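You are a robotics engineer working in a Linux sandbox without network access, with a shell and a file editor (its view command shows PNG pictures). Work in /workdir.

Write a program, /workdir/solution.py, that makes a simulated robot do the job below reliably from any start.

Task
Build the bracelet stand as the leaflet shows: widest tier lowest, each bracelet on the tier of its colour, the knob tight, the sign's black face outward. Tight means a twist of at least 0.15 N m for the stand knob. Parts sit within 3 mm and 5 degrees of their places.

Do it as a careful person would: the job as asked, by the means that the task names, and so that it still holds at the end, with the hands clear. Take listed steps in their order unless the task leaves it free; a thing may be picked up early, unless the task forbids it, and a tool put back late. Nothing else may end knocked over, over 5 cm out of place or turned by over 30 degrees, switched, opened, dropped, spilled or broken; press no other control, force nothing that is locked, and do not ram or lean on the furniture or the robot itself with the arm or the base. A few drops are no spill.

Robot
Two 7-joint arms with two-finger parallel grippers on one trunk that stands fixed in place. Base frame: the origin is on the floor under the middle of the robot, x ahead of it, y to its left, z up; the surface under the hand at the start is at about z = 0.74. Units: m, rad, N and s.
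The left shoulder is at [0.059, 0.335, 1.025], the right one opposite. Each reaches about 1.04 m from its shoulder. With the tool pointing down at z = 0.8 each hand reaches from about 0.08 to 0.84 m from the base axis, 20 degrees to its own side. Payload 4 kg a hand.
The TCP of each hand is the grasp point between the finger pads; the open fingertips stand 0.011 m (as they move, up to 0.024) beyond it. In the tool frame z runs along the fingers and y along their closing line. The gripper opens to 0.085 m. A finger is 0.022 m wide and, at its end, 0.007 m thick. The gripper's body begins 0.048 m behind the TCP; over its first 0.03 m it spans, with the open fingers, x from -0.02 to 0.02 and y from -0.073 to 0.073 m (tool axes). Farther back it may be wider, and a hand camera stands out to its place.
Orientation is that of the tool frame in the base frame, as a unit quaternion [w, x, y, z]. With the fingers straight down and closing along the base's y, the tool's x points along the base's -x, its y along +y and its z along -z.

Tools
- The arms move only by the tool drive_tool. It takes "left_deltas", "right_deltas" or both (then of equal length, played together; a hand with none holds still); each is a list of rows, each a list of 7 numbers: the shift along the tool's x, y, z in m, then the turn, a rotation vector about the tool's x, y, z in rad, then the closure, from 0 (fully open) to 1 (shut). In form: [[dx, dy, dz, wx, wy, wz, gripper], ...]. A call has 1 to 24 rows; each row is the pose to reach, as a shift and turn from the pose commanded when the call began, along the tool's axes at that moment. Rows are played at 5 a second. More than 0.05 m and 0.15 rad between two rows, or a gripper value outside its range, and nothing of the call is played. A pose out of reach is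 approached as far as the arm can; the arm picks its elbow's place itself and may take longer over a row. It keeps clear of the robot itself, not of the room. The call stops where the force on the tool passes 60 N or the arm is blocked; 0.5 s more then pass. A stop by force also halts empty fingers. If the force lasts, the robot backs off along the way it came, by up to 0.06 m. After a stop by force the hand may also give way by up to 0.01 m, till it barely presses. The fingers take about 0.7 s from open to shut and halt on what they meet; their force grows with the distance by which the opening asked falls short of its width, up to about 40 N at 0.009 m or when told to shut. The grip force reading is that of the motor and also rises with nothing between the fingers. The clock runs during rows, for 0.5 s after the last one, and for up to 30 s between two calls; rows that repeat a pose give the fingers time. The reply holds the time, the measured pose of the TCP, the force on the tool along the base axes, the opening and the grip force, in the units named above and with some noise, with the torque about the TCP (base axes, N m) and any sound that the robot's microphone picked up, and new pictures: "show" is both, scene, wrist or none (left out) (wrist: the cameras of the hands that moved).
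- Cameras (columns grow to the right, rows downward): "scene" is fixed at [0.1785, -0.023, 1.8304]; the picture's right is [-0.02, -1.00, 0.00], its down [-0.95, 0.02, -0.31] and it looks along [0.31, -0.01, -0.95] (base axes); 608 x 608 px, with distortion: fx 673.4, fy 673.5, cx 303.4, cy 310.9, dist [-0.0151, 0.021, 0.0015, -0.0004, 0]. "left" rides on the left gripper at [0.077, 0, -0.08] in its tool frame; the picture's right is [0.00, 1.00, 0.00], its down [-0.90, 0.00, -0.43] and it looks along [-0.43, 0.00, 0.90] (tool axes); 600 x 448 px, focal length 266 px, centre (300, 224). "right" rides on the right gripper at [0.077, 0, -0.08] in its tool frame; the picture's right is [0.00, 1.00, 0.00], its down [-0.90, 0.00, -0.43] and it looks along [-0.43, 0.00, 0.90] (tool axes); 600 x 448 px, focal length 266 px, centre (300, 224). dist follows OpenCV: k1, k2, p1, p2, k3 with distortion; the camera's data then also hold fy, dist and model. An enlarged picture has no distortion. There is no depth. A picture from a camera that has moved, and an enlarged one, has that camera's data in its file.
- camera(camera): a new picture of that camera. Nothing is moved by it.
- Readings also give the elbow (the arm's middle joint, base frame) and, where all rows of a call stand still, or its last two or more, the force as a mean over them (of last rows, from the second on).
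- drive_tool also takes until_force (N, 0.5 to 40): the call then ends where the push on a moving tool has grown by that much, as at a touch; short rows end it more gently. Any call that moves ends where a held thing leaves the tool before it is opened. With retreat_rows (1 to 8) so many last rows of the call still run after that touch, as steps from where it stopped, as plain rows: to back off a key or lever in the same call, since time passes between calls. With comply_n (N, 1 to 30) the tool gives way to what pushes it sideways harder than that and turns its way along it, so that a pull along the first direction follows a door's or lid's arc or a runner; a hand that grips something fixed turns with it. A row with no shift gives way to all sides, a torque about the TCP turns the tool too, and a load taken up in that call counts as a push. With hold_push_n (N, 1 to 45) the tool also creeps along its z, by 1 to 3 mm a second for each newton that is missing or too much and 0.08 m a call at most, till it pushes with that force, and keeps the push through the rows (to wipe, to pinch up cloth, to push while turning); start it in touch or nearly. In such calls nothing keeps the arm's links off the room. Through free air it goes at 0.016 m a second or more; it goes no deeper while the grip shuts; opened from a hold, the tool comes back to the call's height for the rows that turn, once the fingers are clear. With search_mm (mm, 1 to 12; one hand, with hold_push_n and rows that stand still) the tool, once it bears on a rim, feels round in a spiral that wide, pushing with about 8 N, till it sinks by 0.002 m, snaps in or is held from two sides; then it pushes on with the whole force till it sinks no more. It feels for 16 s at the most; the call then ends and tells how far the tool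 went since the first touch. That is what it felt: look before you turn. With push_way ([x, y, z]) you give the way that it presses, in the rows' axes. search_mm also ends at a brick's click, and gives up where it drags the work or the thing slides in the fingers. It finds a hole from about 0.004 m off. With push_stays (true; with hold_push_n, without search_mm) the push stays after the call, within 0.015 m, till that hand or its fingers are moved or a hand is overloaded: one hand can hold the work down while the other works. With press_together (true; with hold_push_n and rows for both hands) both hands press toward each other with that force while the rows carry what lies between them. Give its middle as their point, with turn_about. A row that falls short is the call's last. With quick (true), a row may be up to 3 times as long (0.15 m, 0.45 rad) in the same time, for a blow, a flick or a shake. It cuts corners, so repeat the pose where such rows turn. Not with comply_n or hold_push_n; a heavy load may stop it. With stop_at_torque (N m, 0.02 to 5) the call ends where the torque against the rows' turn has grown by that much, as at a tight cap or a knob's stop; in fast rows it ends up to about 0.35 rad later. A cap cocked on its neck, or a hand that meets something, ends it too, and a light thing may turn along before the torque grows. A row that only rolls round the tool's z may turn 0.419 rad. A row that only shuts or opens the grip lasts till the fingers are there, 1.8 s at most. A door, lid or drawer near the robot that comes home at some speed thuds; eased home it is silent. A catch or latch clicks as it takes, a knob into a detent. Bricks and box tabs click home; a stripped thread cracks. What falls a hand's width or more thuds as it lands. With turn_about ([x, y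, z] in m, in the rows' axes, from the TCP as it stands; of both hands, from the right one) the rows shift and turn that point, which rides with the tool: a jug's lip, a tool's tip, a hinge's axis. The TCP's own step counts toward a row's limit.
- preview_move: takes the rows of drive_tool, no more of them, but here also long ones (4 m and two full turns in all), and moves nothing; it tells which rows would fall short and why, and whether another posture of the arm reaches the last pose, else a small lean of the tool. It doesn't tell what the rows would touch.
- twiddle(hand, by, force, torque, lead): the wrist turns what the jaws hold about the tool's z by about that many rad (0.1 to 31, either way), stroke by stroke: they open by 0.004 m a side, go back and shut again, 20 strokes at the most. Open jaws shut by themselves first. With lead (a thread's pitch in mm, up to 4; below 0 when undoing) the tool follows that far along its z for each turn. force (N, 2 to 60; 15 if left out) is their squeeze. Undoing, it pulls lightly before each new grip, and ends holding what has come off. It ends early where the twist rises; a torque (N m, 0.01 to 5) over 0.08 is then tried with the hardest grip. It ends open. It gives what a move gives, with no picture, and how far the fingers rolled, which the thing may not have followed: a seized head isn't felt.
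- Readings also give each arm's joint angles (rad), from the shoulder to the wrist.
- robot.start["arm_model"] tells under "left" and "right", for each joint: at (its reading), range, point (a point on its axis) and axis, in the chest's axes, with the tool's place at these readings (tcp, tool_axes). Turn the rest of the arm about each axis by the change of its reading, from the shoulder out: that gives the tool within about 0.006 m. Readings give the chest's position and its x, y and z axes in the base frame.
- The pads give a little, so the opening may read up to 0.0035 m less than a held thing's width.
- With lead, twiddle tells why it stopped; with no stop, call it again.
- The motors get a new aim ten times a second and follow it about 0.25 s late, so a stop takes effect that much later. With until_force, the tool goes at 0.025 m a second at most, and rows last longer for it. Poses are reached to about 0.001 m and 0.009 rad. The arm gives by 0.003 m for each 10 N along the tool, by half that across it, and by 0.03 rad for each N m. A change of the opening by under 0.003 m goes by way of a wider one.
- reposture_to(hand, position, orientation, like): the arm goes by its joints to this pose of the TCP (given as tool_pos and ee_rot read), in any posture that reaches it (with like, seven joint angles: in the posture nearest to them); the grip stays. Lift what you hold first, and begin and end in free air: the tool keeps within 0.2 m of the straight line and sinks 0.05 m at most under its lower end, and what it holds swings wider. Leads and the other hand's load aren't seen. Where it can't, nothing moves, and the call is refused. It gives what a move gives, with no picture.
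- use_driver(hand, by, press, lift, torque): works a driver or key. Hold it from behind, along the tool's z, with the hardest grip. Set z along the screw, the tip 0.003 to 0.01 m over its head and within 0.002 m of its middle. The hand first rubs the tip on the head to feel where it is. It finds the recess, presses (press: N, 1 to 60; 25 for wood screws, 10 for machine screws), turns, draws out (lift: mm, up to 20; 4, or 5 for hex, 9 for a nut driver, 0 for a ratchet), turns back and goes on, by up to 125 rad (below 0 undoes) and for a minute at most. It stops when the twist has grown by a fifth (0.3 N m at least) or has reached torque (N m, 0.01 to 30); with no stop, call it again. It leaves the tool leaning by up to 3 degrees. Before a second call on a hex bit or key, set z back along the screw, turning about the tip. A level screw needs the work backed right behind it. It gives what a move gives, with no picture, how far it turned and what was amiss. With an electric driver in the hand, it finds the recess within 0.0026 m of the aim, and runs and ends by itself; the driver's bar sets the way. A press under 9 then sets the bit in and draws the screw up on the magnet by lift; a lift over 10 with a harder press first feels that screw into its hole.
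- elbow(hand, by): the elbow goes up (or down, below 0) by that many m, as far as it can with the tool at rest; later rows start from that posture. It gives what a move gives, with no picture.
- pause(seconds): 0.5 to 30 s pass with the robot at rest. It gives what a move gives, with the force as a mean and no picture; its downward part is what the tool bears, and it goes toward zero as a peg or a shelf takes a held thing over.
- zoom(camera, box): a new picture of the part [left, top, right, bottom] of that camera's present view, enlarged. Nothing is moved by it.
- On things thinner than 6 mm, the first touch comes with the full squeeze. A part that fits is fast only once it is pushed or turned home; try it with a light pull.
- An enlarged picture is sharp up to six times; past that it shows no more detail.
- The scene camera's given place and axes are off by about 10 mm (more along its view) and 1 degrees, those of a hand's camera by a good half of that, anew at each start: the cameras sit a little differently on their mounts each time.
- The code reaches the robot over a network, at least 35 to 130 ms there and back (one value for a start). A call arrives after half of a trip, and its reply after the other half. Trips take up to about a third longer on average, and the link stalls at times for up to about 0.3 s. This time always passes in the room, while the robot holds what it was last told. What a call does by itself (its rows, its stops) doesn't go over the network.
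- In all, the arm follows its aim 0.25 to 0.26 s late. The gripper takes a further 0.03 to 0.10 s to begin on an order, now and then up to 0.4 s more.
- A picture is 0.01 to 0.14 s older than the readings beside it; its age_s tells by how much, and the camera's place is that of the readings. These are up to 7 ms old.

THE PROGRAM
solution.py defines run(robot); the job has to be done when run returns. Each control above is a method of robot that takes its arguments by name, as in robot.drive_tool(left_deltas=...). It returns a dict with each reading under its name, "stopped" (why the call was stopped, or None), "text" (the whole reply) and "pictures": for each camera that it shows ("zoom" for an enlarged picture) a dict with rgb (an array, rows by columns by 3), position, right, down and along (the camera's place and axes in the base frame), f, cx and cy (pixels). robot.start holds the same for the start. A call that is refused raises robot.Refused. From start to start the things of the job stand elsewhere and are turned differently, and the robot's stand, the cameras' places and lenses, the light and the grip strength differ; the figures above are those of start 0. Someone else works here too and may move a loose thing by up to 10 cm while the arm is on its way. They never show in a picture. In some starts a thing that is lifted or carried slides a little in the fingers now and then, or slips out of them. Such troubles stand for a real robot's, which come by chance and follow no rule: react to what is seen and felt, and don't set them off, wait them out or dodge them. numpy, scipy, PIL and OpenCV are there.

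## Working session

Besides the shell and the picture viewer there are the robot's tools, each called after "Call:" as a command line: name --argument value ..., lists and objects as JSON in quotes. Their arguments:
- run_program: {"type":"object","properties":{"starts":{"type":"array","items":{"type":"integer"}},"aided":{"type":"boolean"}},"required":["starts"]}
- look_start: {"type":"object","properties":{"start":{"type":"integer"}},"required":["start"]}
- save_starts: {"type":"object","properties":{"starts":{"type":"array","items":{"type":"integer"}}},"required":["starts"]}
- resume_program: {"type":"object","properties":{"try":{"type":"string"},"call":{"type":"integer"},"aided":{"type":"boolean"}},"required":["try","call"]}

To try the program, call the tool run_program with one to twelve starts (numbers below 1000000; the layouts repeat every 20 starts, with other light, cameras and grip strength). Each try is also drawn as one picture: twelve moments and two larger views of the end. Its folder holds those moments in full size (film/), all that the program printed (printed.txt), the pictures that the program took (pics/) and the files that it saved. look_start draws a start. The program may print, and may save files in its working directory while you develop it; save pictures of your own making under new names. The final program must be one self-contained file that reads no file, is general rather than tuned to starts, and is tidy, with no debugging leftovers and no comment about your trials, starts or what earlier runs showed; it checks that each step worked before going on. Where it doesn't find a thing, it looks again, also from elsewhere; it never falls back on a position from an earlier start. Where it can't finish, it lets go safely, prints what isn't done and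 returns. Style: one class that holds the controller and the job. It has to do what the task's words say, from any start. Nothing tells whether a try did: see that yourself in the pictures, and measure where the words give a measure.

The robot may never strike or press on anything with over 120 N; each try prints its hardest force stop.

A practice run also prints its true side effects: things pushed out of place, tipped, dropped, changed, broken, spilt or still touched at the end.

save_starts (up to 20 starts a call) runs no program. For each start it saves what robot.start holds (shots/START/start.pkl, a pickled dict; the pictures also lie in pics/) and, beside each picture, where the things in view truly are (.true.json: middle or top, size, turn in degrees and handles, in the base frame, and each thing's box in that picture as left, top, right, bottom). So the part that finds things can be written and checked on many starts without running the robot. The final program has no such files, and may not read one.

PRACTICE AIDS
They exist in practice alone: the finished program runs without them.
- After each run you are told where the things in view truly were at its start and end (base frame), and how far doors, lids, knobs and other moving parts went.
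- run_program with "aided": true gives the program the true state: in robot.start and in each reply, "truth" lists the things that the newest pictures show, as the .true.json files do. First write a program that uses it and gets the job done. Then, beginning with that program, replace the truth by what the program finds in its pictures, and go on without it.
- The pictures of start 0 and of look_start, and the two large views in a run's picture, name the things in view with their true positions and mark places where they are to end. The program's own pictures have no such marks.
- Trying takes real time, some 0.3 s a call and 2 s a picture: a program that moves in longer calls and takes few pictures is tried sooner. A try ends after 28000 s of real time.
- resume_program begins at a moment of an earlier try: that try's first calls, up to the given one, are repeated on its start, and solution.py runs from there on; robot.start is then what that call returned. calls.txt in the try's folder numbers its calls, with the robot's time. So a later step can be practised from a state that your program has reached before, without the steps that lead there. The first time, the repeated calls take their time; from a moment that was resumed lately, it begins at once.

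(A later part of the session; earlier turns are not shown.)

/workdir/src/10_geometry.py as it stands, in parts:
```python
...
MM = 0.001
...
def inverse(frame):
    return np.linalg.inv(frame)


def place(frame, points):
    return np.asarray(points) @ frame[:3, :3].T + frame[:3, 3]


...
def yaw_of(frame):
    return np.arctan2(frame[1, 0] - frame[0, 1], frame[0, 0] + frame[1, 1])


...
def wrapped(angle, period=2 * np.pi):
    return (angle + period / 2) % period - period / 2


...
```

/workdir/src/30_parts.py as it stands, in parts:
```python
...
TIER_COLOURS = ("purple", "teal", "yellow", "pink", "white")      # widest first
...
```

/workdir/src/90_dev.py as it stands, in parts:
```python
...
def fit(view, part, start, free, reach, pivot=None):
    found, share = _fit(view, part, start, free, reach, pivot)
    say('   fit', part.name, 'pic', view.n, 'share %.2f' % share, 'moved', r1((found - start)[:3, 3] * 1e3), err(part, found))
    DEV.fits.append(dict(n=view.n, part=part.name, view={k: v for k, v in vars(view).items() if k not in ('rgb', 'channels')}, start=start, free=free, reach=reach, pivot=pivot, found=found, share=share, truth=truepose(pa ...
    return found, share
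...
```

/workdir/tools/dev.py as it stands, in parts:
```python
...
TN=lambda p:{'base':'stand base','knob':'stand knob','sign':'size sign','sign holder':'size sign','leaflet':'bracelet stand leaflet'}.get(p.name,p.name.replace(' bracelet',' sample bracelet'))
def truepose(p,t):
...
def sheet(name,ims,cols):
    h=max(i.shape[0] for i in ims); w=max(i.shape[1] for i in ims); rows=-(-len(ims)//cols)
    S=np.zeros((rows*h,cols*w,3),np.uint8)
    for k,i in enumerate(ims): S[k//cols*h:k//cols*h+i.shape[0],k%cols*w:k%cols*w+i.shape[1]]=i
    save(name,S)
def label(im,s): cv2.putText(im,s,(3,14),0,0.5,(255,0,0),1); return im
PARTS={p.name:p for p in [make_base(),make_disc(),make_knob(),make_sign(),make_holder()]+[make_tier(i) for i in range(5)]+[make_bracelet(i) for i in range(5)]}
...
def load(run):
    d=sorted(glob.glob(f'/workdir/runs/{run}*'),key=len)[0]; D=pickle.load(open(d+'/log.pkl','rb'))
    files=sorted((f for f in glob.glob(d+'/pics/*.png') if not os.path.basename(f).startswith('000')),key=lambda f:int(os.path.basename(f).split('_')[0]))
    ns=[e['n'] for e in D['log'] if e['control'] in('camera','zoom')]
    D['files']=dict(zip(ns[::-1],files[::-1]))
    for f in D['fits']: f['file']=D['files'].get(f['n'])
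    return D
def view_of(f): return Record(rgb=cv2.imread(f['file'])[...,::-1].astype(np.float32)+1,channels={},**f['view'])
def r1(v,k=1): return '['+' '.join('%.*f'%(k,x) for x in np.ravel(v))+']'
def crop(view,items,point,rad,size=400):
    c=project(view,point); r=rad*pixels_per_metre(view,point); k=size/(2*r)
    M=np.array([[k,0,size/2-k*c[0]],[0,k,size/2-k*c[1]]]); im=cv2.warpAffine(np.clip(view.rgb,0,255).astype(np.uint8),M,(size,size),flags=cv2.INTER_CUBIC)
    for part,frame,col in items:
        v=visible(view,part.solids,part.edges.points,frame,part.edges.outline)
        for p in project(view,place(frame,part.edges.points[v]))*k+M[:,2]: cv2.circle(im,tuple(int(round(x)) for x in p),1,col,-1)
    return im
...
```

View /tmp/stud.png

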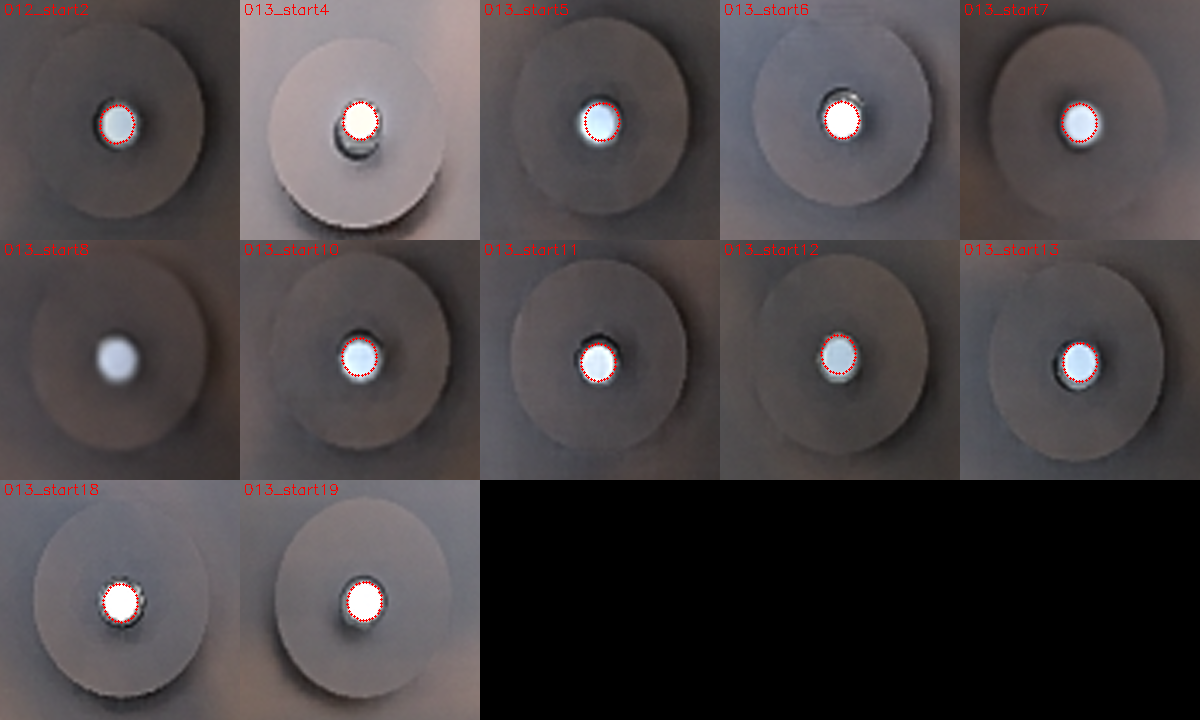

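```bash
cd /workdir && cat > /tmp/kh.py <<'E'
exec(open('/workdir/tools/dev.py').read())
import pickle
C=[]
for run in ['012_start2','012_start3']+['013_start%d'%s for s in (4,5,6,7,8,9,10,11,12,13,18,19)]:
    D=load(run)
    C+=[(run,f) for f in D['fits'] if f['part']=='knob']
pickle.dump(C,open('/tmp/knobfits.pkl','wb'))
ims=[];K=PARTS['knob']
for run,f in C:
    if f['pivot'] is not None and len(ims)<6:
        v=view_of(f); ims.append(label(crop(v,[(K,f['start'],(255,0,0))],place(f['start'],[0,0,0.01]),0.024,400),run))
sheet('/tmp/kh.png',ims,3)
E
python3 /tmp/kh.py; cat /tmp/survey.txt
```

```text
20 [-14 -11] ['leaflet ghost']
21 [7 5] ['leaflet ghost', 'white bracelet none']
22 [-36 10] ['leaflet off 400']
23 [-26 -1] ['leaflet ghost', 'purple tier none', 'purple bracelet off 612']
24 [14 5] ['leaflet none(hidden)']
25 [15 -24] ['white tier none', 'white bracelet none', 'leaflet off 93']
26 [1 -11] ['leaflet ghost', 'base none', 'white tier none', 'white bracelet none', 'knob off 254']
27 [12 -16] ['leaflet none(hidden)', 'base none', 'white tier none', 'white bracelet none', 'knob off 466']
28 [-15 -1] ['yellow tier none', 'white tier none', 'purple bracelet none']
29 [-14 -1] ['white tier none', 'white bracelet none']
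30 [5 -1] ['white tier none', 'leaflet off 66']
31 [-16 -7] ['leaflet none(hidden)']
32 [6 -5] ['leaflet ghost']
33 [-28 25] ['leaflet ghost', 'white tier none', 'pink bracelet none', 'white bracelet none']
34 [-1 6] ['leaflet ghost']
35 [-9 -2] ['purple bracelet none', 'white bracelet none']
```

View /tmp/kh.png

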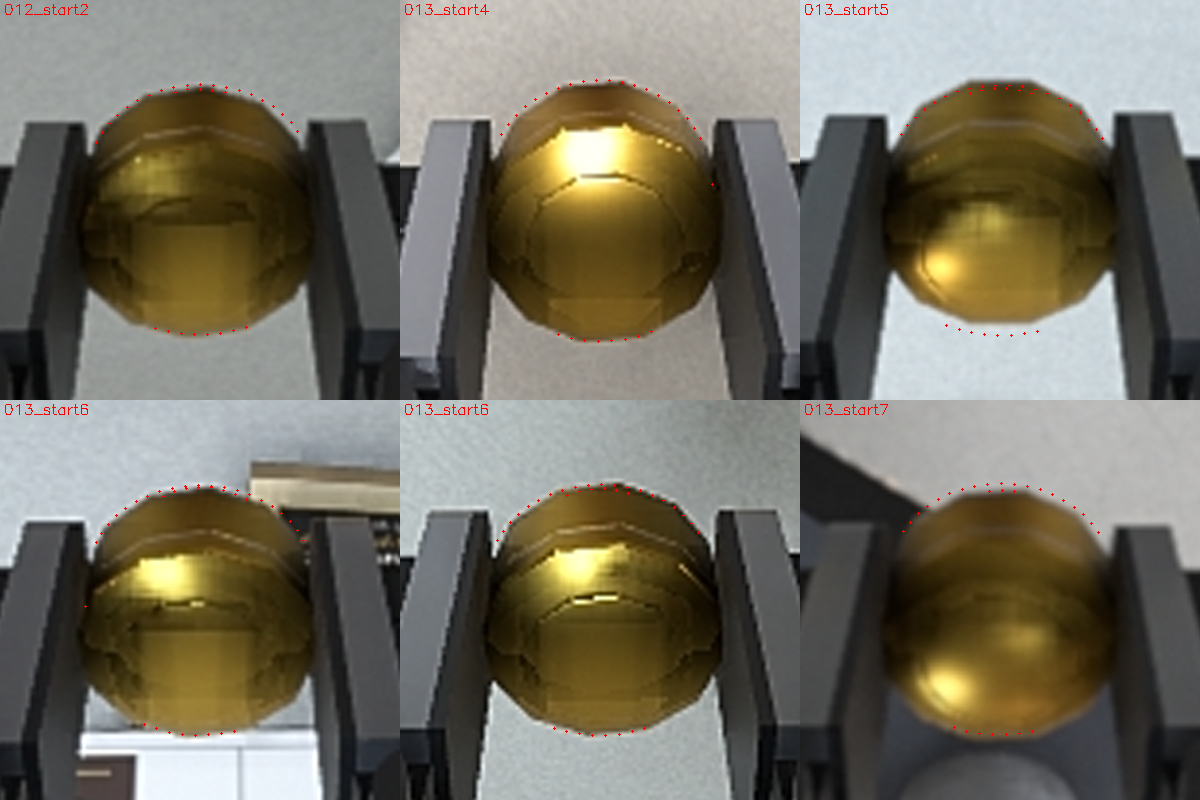

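```bash
cd /workdir && cat > /tmp/kd.py <<'E'
exec(open('/workdir/tools/dev.py').read())
for s in range(20):
    T={}
    for k in (s,s+20,s+40):
        for c in('scene','left','right'):
            for t in json.load(open(f'/workdir/shots/{k}/pics/000_{c}.true.json'))['things']: T.setdefault(t['name'],t)
    B=truepose(PARTS['base'],T['stand base'])[:2,3]
    nut=[t for n,t in T.items() if 'nut' in n]
    k=np.array(T['stand knob']['centre'][:2]) if 'stand knob' in T else np.full(2,np.nan)
    print(s,r1(B,2),'knob',r1(k,2),'%.2f'%np.linalg.norm(k-B),[(t['name'],r1(t['centre'][:2],2),'%.2f'%np.linalg.norm(t['centre'][:2]-B),t.get('size')) for t in nut])
print(T['stand knob'])
print(sorted(T))
C=pickle.load(open('/tmp/knobfits.pkl','rb')); K=PARTS['knob']
for run,f in C:
    v=view_of(f)
    if f['pivot'] is not None:
        found,share=fit(v,K,f['start'],np.array([6*MM,MM,0,0,0,0]),5*MM,f['pivot'])
        print(run,'held',r1((inverse(f['pivot'])@found-inverse(f['pivot'])@f['start'])[:3,3]*1e3),'%.2f'%share,'err',r1((found-f['truth'])[:3,3]*1e3),'prior',r1((f['start']-f['truth'])[:3,3]*1e3))
    elif f['free'][2]>0.004:
        found,share=fit(v,K,f['start'],np.array([1.5*MM,1.5*MM,5*MM,0,0,0]),5*MM)
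        print(run,'   inspect',r1((found-f['start'])[:3,3]*1e3),'%.2f'%share,'err',r1((found-f['truth'])[:3,3]*1e3))
E
python3 /tmp/kd.py
```

```text
0 [0.48 -0.06] knob [0.61 -0.08] 0.13 []
1 [0.47 0.01] knob [0.62 0.21] 0.25 []
2 [0.45 0.06] knob [0.27 0.04] 0.18 []
3 [0.55 -0.09] knob [0.38 -0.13] 0.18 [('thumb nut', '[0.71 -0.58]', '0.52', [0.03, 0.03, 0.015])]
4 [0.39 -0.10] knob [0.50 -0.21] 0.15 [('thumb nut', '[0.61 -0.58]', '0.53', [0.03, 0.03, 0.015])]
5 [0.51 -0.05] knob [0.70 -0.06] 0.19 []
6 [0.30 0.04] knob [0.57 -0.18] 0.35 [('thumb nut', '[0.61 -0.43]', '0.57', [0.03, 0.03, 0.015])]
7 [0.41 -0.10] knob [0.53 -0.13] 0.12 [('thumb nut', '[0.61 -0.58]', '0.52', [0.03, 0.03, 0.015])]
8 [0.46 -0.05] knob [0.56 -0.08] 0.10 [('thumb nut', '[0.66 -0.53]', '0.52', [0.03, 0.03, 0.015])]
9 [0.41 -0.15] knob [0.56 -0.20] 0.15 [('thumb nut', '[0.61 -0.63]', '0.52', [0.03, 0.03, 0.015])]
10 [0.51 0.00] knob [0.36 -0.03] 0.16 []
11 [0.42 -0.11] knob [0.57 -0.12] 0.15 [('thumb nut', '[0.61 -0.58]', '0.51', [0.03, 0.03, 0.015])]
12 [0.38 -0.11] knob [0.59 -0.18] 0.23 [('thumb nut', '[0.61 -0.58]', '0.53', [0.03, 0.03, 0.015])]
13 [0.43 -0.00] knob [0.28 -0.01] 0.15 [('thumb nut', '[0.61 -0.48]', '0.51', [0.03, 0.03, 0.015])]
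14 [0.53 -0.10] knob [0.38 -0.09] 0.15 [('thumb nut', '[0.71 -0.58]', '0.51', [0.03, 0.03, 0.015])]
15 [0.50 -0.05] knob [0.29 -0.08] 0.21 [('thumb nut', '[0.66 -0.53]', '0.50', [0.03, 0.03, 0.015])]
16 [0.45 0.04] knob [0.31 -0.12] 0.21 []
17 [0.53 -0.05] knob [0.65 -0.28] 0.26 [('thumb nut', '[0.71 -0.53]', '0.51', [0.03, 0.03, 0.015])]
18 [0.42 -0.05] knob [0.61 0.07] 0.23 []
19 [0.58 0.06] knob [0.71 0.04] 0.13 []
{'name': 'stand knob', 'centre': [0.708, 0.043, 0.75], 'size': [0.028, 0.028, 0.021], 'yaw': -122.0, 'tilt': 0, 'foot_top_z': [0.74, 0.761], 'box': [277, 253, 289, 266]}
['pink sample bracelet', 'pink tier', 'purple sample bracelet', 'purple tier', 'size sign', 'stand base', 'stand knob', 'teal sample bracelet', 'teal tier', 'top disc', 'white sample bracelet', 'white tier', 'yellow sample bracelet', 'yellow tier']
012_start2 held [-0.9 -0.2 0.0] 0.68 err [1.1 -0.9 0.2] prior [0.5 -0.1 0.2]
012_start2    inspect [-0.5 0.4 -0.1] 0.81 err [-0.6 0.4 -0.6]
013_start4 held [-0.7 0.1 0.0] 0.69 err [-0.2 0.2 -0.0] prior [-0.4 -0.5 0.1]
013_start4    inspect [-1.3 0.4 -0.5] 0.81 err [0.6 -0.3 -1.4]
013_start5 held [0.0 0.0 0.0] 0.62 err [0.2 -0.1 1.2] prior [0.2 -0.1 1.2]
013_start5    inspect [-0.1 -0.0 -1.2] 0.94 err [-0.4 1.1 -2.2]
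013_start6 held [-1.0 0.0 0.0] 0.76 err [0.5 -0.0 -0.1] prior [-0.4 -0.1 -0.2]
013_start6 held [-0.3 0.1 0.0] 0.65 err [-0.3 0.3 -0.5] prior [-0.3 0.0 -0.5]
013_start6    inspect [0.4 0.2 -0.5] 0.91 err [-0.4 0.3 -0.9]
013_start7 held [-1.6 -0.1 -0.0] 0.69 err [-0.9 -1.0 0.2] prior [0.4 -0.2 0.2]
013_start7    inspect [0.8 -1.0 -0.5] 0.92 err [-0.2 -0.1 -1.2]
013_start7 held [0.2 0.1 0.0] 0.66 err [-14.2 -74.1 80.9] prior [-14.4 -74.3 80.9]
013_start7 held [-0.0 0.1 0.0] 0.67 err [-15.1 -75.2 76.9] prior [-15.2 -75.2 76.9]
013_start7 held [-0.0 0.0 0.0] 0.64 err [-14.9 -75.6 76.2] prior [-14.9 -75.6 76.2]
013_start7 held [0.0 0.0 0.0] 0.64 err [-14.8 -75.4 76.3] prior [-14.8 -75.4 76.3]
013_start7 held [-0.0 -0.0 0.0] 0.70 err [-15.0 -74.4 76.2] prior [-15.0 -74.4 76.2]
013_start8 held [0.0 0.0 0.0] 0.60 err [-38.9 -23.2 284.2] prior [-39.0 -23.2 284.2]
013_start8 held [-1.5 0.1 0.0] 0.91 err [-1.1 -0.1 0.4] prior [0.2 0.5 0.4]
013_start8 held [-0.4 0.0 0.0] 1.00 err [-1.8 -0.6 -1.0] prior [-1.4 -0.5 -1.0]
013_start8 held [-0.8 0.0 -0.0] 0.94 err [-3.0 -1.3 -2.9] prior [-2.3 -1.0 -2.9]
013_start8 held [-0.6 0.0 -0.0] 0.97 err [-2.8 -1.7 -3.1] prior [-2.2 -1.4 -3.1]
013_start8 held [-0.6 0.0 -0.0] 0.94 err [-2.5 -1.2 -3.5] prior [-1.9 -1.0 -3.5]
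013_start10 held [-1.4 -0.1 -0.0] 0.63 err [0.8 -1.0 0.2] prior [0.1 0.2 0.2]
013_start10 held [-0.2 -0.2 0.0] 0.64 err [0.8 -1.1 -0.1] prior [0.9 -0.9 -0.1]
013_start10 held [-0.1 -0.1 0.0] 0.77 err [0.9 -1.3 -0.4] prior [1.0 -1.2 -0.4]
013_start11 held [-1.1 -0.2 0.0] 0.70 err [1.2 -0.8 0.4] prior [0.6 0.1 0.4]
013_start11    inspect [-0.2 0.3 -0.9] 0.93 err [-0.5 1.0 -1.2]
013_start12 held [-0.1 0.0 0.0] 0.59 err [0.1 -0.0 2.2] prior [-0.0 -0.0 2.2]
013_start12    inspect [0.3 -0.2 -1.5] 0.97 err [-1.4 -0.3 -2.3]
013_start13 held [-0.3 0.0 0.0] 0.68 err [1.0 -1.1 -0.2] prior [0.8 -0.9 -0.2]
013_start13    inspect [-0.2 1.0 0.6] 0.71 err [-0.5 0.2 -0.2]
013_start13 held [-0.0 0.0 0.0] 0.65 err [49.5 -60.2 78.6] prior [49.5 -60.2 78.6]
013_start13 held [-1.4 -0.0 0.0] 0.82 err [49.5 -58.8 76.4] prior [48.7 -57.7 76.4]
013_start13 held [-0.0 0.0 0.0] 0.94 err [51.4 -56.0 81.9] prior [51.4 -56.0 81.9]
013_start13 held [-0.0 -0.0 0.0] 0.97 err [49.1 -59.1 79.0] prior [49.0 -59.1 79.0]
013_start13 held [-0.0 0.0 0.0] 0.94 err [48.4 -55.2 80.5] prior [48.3 -55.2 80.5]
013_start18 held [-0.2 -0.0 0.0] 0.82 err [0.8 0.9 -0.0] prior [0.7 0.7 -0.0]
013_start18    inspect [-0.8 0.6 -0.7] 0.89 err [0.3 -0.0 -0.9]
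013_start19 held [-0.7 -0.0 0.0] 0.83 err [-0.5 0.6 0.0] prior [-0.2 -0.0 0.0]
013_start19    inspect [0.1 1.1 -0.1] 0.79 err [0.3 -0.4 -0.5]
013_start19 held [1.7 0.0 0.0] 0.87 err [-92.5 9.1 79.0] prior [-94.1 9.4 78.7]
013_start19 held [-0.4 0.0 -0.0] 0.90 err [-94.6 10.2 79.7] prior [-94.2 10.2 79.8]
013_start19 held [-0.2 0.0 -0.0] 0.90 err [-96.9 8.8 80.9] prior [-96.8 8.8 80.9]
013_start19 held [-0.1 0.0 0.0] 0.90 err [-96.4 7.7 81.3] prior [-96.3 7.7 81.3]
013_start19 held [-0.1 -0.0 -0.0] 0.83 err [-95.2 9.6 80.4] prior [-95.1 9.6 80.4]
013_start19 held [1.1 0.0 0.0] 0.78 err [-95.6 -8.4 81.2] prior [-96.8 -8.4 80.9]
013_start19 held [-0.0 -0.0 0.0] 0.81 err [-97.7 -5.8 81.7] prior [-97.7 -5.8 81.7]
013_start19 held [-0.0 0.0 -0.0] 0.73 err [-97.8 -6.6 82.0] prior [-97.7 -6.6 82.0]
013_start19 held [-0.0 0.0 0.0] 0.79 err [-94.7 -4.4 80.8] prior [-94.7 -4.4 80.8]
013_start19 held [-0.0 0.0 -0.0] 0.74 err [-94.7 -5.9 81.2] prior [-94.7 -5.9 81.2]
```

```bash
cd /workdir && cat > /tmp/yaw.py <<'E'
exec(open('/workdir/tools/dev.py').read())
import sys
for d in sorted(glob.glob('/workdir/runs/013*')+glob.glob('/workdir/runs/012*')):
    D=pickle.load(open(d+'/log.pkl','rb')); T={}; first={}
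    def rel(T):
        B=truepose(PARTS['base'],T['stand base']); o={}
        for n,p in PARTS.items():
            if p.kind in('tier','bracelet') and TN(p) in T:
                r=inverse(B@p.seat)@truepose(p,T[TN(p)])
                if np.linalg.norm(r[:3,3])<0.006: o[n]=round(np.degrees(wrapped(yaw_of(r),2*np.pi/p.repeats)))
        return o
    pre=None
    for e in D['log']:
        t=e['reply'].get('truth') or []
        for x in (t if isinstance(t,list) else t['things']): T[x['name']]=x
        if 'stand base' not in T: continue
        if e['control']=='twiddle' and pre is None: pre=rel(T)
        if t:
            for k,v in rel(T).items(): first.setdefault(k,v)
    last=rel(T); f=lambda o,k:' '.join('%3s'%o.get(c+k,'-') for c in TIER_COLOURS) if o else ''
    print(d[-11:].ljust(12),'pre T',f(pre,' tier'),'B',f(pre,' bracelet'),'| end T',f(last,' tier'),'B',f(last,' bracelet'))
E
python3 /tmp/yaw.py; cat /tmp/survey.txt | tail -24
```

```text
/012_start2  pre T   0  -2  -5  -7  -9 B  -1  -2   0   0   0 | end T  -2  -1  -2  -1  -2 B  -4  -4  -1   0  -1
/012_start3  pre T  B  | end T   0   0   -   -   - B  -2   -   -   -   -
013_start10  pre T   1   2   3   4   5 B   0  -2  -1  -2  -4 | end T   1   2   3   3   4 B   0  -3  -2  -4  -5
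013_start11  pre T   0  -2  -4  -6  -9 B  -1   0   2   3 -13 | end T  -2  -1  -1  -1  -1 B  -3  -2  -2  -2  -5
013_start12  pre T   0  -2  -4  -6  -9 B  -1  -3   0  -1  -9 | end T  -2  -1  -1  -1  -1 B  -4  -5  -1  -2  -1
013_start13  pre T   0  -2  -4  -7  -9 B  -3  -2   1   0   0 | end T  -2  -2  -1  -2  -2 B  -2  -1   1  -1  -1
013_start18  pre T   0  -1  -4  -6  -8 B  -1   1   2  -1 -11 | end T  -2  -1   0  -1  -1 B  -1   1   2  -1  -3
013_start19  pre T   0  -3  -5  -7  -9 B   1   2   2  -3  -1 | end T  -2  -2  -2  -3  -3 B   1   2   2  -6  -2
/013_start4  pre T   1  -2  -4  -6  -8 B   1  -2  -7 -11 -12 | end T  -2  -2  -1  -2  -2 B  -2  -2  -4  -7  -6
/013_start5  pre T   0  -2  -5  -7  -8 B  -2  -1   1  -8  -8 | end T  -2  -2  -2  -2  -2 B  -5  -2   0  -3  -1
/013_start6  pre T   1  -1  -4  -6  -8 B  -1   2   1 -13 -16 | end T  -2  -1   0   0   0 B  -1  -2  -4  -7  -9
/013_start7  pre T   0  -2  -5  -7  -9 B  -3  -2   0  -1 -10 | end T  -2  -2  -3  -2  -2 B  -3  -2   0  -1  -2
/013_start8  pre T   0   2   3   3   4 B   0   1   2  -2  -3 | end T   0   2   4   5   6 B   0   3   1  -3  -3
/013_start9  pre T  B  | end T   0   0   1   1   - B  -1   1   1   1   -
36 [-16 18] ['white tier none', 'leaflet off 76']
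37 [3 15] ['purple bracelet none', 'white bracelet none']
38 [26 10] ['white tier none', 'white bracelet none', 'leaflet off 75']
39 [-20 1] ['leaflet ghost', 'teal tier none', 'white tier none', 'purple bracelet none', 'pink bracelet none', 'white bracelet none']
40 [10 14] ['white tier none', 'pink bracelet none', 'leaflet off 63']
41 [-18 46] ['white tier none', 'knob off 674']
42 [-19 17] []
43 [-6 1] ['leaflet ghost', 'pink tier none', 'white tier none']
44 [10 2] ['leaflet ghost', 'pink tier none', 'white tier none']
45 [-5 -17] ['white tier none']
46 [6 -1] ['base none', 'white tier none']
47 [9 22] ['leaflet ghost', 'white tier none', 'white bracelet none']
48 [-3 7] ['leaflet ghost', 'pink bracelet none', 'white bracelet none']
49 [8 9] ['leaflet ghost', 'white tier none']
50 [3 -1] ['white bracelet none']
51 [10 17] ['leaflet ghost', 'base none', 'pink tier none(hidden)', 'white tier none', 'pink bracelet none']
52 [25 -13] ['leaflet off 90']
53 [-5 -19] ['white bracelet off 111']
54 [4 1] ['leaflet none', 'white bracelet off 18']
55 [-3 20] ['white tier none', 'white bracelet none']
56 [-2 -30] ['pink bracelet none', 'white bracelet none']
57 [9 -3] ['leaflet ghost', 'white bracelet none', 'knob none']
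58 [-27 3] []
59 [-16 -6] ['leaflet ghost', 'pink tier none']
```

```bash
cd /workdir && for d in runs/012* runs/013*; do echo "$d: $(grep 'survey off' $d/dev.txt | sed -n '4,$p' | sed 's/.*off: //; s/ clutter.*//' | sort | uniq -c | sort -rn | tr -s ' ' | tr '\n' ';' | cut -c1-330)"; done; grep -n -A45 'begin sign' runs/013_start5/dev.txt | cut -c1-150 | head -50
```

```text
runs/012_start2:  17 [];
runs/012_start3:  4 [('base', 44)]; 3 [];
runs/013_start10:  14 []; 1 [('knob', 6)];
runs/013_start11:  13 []; 1 [('base', 18), ('sign holder', 15), ('sign', 15), ('purple tier', 21), ('teal tier', 15), ('yellow tier', 19), ('pink tier', 18), ('white tier', 19), ('top disc', 12), ('purple bracelet', 14), ('teal bracelet', 19), ('yellow bracelet', 20), ('pink bracelet', 19), ('white bracelet', 12), ('knob', 15)];
runs/013_start12:  13 [];
runs/013_start13:  12 []; 2 [('knob', 552)]; 1 [('knob', 550)];
runs/013_start18:  12 []; 1 [('knob', 555)]; 1 [('knob', 331)]; 1 [('knob', 330)];
runs/013_start19:  12 []; 2 [('knob', 561)]; 1 [('knob', 562)];
runs/013_start4:  17 []; 1 [('knob', 570)]; 1 [('knob', 565)];
runs/013_start5:  16 []; 1 [('sign', 9)];
runs/013_start6:  15 [];
runs/013_start7:  12 []; 2 [('knob', 559)]; 1 [('knob', 561)];
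runs/013_start8:  11 []; 1 [('knob', None)]; 1 [('knob', 462)]; 1 [('knob', 459)]; 1 [('knob', 458)];
runs/013_start9:  10 []; 1 [('base', None)];
303: 426 1047.0 ==== begin sign cpu 209 real 2109
304- 428 1048.2 survey off: [] clutter 1993
305- 428 1048.2 plan sign: right yaw -90 lean 55 seat 0
306- 433 1065.9    fit sign pic 433 share 0.80 moved [0.2 1.3 -0.0] err[0.2 0.3 -0.3] yaw+0.3 tilt 0/0
307- 433 1065.9 measure sign err[0.2 0.3 -0.3] yaw+0.3 tilt 0/0
308- 433 1065.9 plan sign: right yaw -90 lean 55 seat 0
309- 436 1073.9    fit sign pic 436 share 0.75 moved [0.3 0.0 -0.0] err[0.4 0.3 -0.3] yaw+0.3 tilt 0/0
310- 439 1077.5 settle left [-0.2 -0.0 -0.4] 0.10 deg
311- 440 1079.3 lower False right [658.8 -10.1 790.6] w14.7 F[-0.2 0.4 0.3]
312- 441 1080.4 grip right [658.5 -10.0 790.7] w4.9 F[-0.3 0.3 -0.2] gf 20
313- 445 1086.9    fit base pic 445 share 0.50 moved [-0.6 -0.7 -0.0] err[0.2 0.4 -1.0] yaw+0.1 tilt 0/0
314- 447 1091.9 lower True right [420.7 -85.0 810.6] w4.9 F[0.7 -0.3 1.0]
315- 448 1093.0 grip right [420.7 -85.0 810.6] w7.8 F[-0.2 0.2 0.4] gf 0
316- 449 1094.0 grip right [420.7 -85.0 810.6] w4.8 F[0.1 -0.8 0.1] gf 20
317- 451 1095.2    fit sign pic 451 share 0.89 moved [0.1 0.6 0.0] err[-0.4 0.9 -1.0] yaw+0.4 tilt 0/0
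318- 451 1095.2 measure_held local [-18.8 0.1 56.6] lean 0.0
319- 451 1095.2    fit base pic 451 share 1.00 moved [-0.1 -0.2 -0.0] err[0.1 0.2 -1.1] yaw+0.1 tilt 0/0
320- 454 1098.7 lower False right [429.5 -86.3 814.1] w4.8 F[1.0 0.0 0.2]
321- 460 1104.9 settle left [0.0 0.2 0.3] 0.20 deg
322- 461 1106.7 lower True right [430.2 -85.7 810.5] w4.8 F[-0.1 -0.4 1.0]
323- 461 1106.7 set_down False off [0.1 0.2 11.9]
324- 464 1111.5 lower True right [419.7 -85.8 810.5] w4.8 F[0.2 0.0 1.0]
325- 465 1112.9 grip right [419.7 -85.7 810.5] w8.0 F[-0.4 0.1 0.5] gf 0
326- 466 1113.9 grip right [419.7 -85.8 810.5] w5.3 F[-0.3 0.5 0.2] gf 20
327- 468 1115.0    fit sign pic 468 share 0.89 moved [-0.0 0.1 -0.0] err[-0.4 1.2 -1.1] yaw+0.3 tilt 0/0
328- 468 1115.0 measure_held local [-18.7 0.1 56.7] lean 0.0
329- 468 1115.0    fit base pic 468 share 1.00 moved [-0.3 0.3 0.0] err[-0.1 0.5 -1.0] yaw+0.1 tilt 0/0
330- 471 1118.5 lower False right [430.3 -85.3 813.1] w5.3 F[-0.7 0.5 0.0]
331- 476 1123.7 settle left [-0.2 -0.3 0.4] 0.49 deg
332- 477 1125.3 lower True right [429.7 -87.0 810.4] w5.3 F[-0.3 0.3 -0.2]
333- 477 1125.3 set_down False off [-0.1 -1.3 11.9]
334- 480 1129.9 lower True right [419.7 -84.7 810.6] w5.3 F[0.6 0.1 0.0]
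335- 481 1131.2 grip right [419.7 -84.8 810.6] w8.0 F[-0.2 -0.7 0.1] gf 0
336- 482 1132.3 grip right [419.7 -84.7 810.6] w4.8 F[0.1 -0.2 0.2] gf 20
337- 484 1133.4    fit sign pic 484 share 0.89 moved [0.1 -0.0 -0.0] err[-0.4 1.2 -1.0] yaw+0.4 tilt 0/0
338- 484 1133.4 measure_held local [-18.8 0.2 56.7] lean 0.0
339- 484 1133.4    fit base pic 484 share 1.00 moved [0.1 -0.2 0.0] err[-0.1 0.3 -1.0] yaw+0.1 tilt 0/0
340- 487 1137.0 lower False right [429.4 -86.5 813.9] w4.8 F[0.5 0.0 -1.1]
341- 490 1140.1 settle left [0.1 0.4 -0.1] 0.16 deg
342- 491 1141.8 lower True right [430.2 -86.7 810.5] w4.8 F[-0.3 0.3 1.7]
343- 491 1141.8 set_down False off [0.3 -0.8 11.9]
344- 494 1146.6 lower True right [420.3 -85.6 810.5] w4.8 F[0.2 -0.2 0.9]
345- 495 1147.9 grip right [420.2 -85.6 810.5] w8.0 F[-0.5 -0.2 -0.5] gf 0
346- 496 1149.0 grip right [420.2 -85.6 810.5] w4.7 F[0.1 -1.0 0.5] gf 19
347- 498 1150.1    fit sign pic 498 share 0.89 moved [-0.1 -0.1 0.0] err[-0.6 0.3 -1.0] yaw+0.0 tilt 0/0
348- 498 1150.1 measure_held local [-18.7 0.1 56.6] lean 0.0
--
367: 526 1191.0 ==== begin sign cpu 229 real 2329
368- 528 1192.1 survey off: [('sign', 9)] clutter 2064
369- 528 1192.1 plan sign: left yaw 90 lean 60 seat 0
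```

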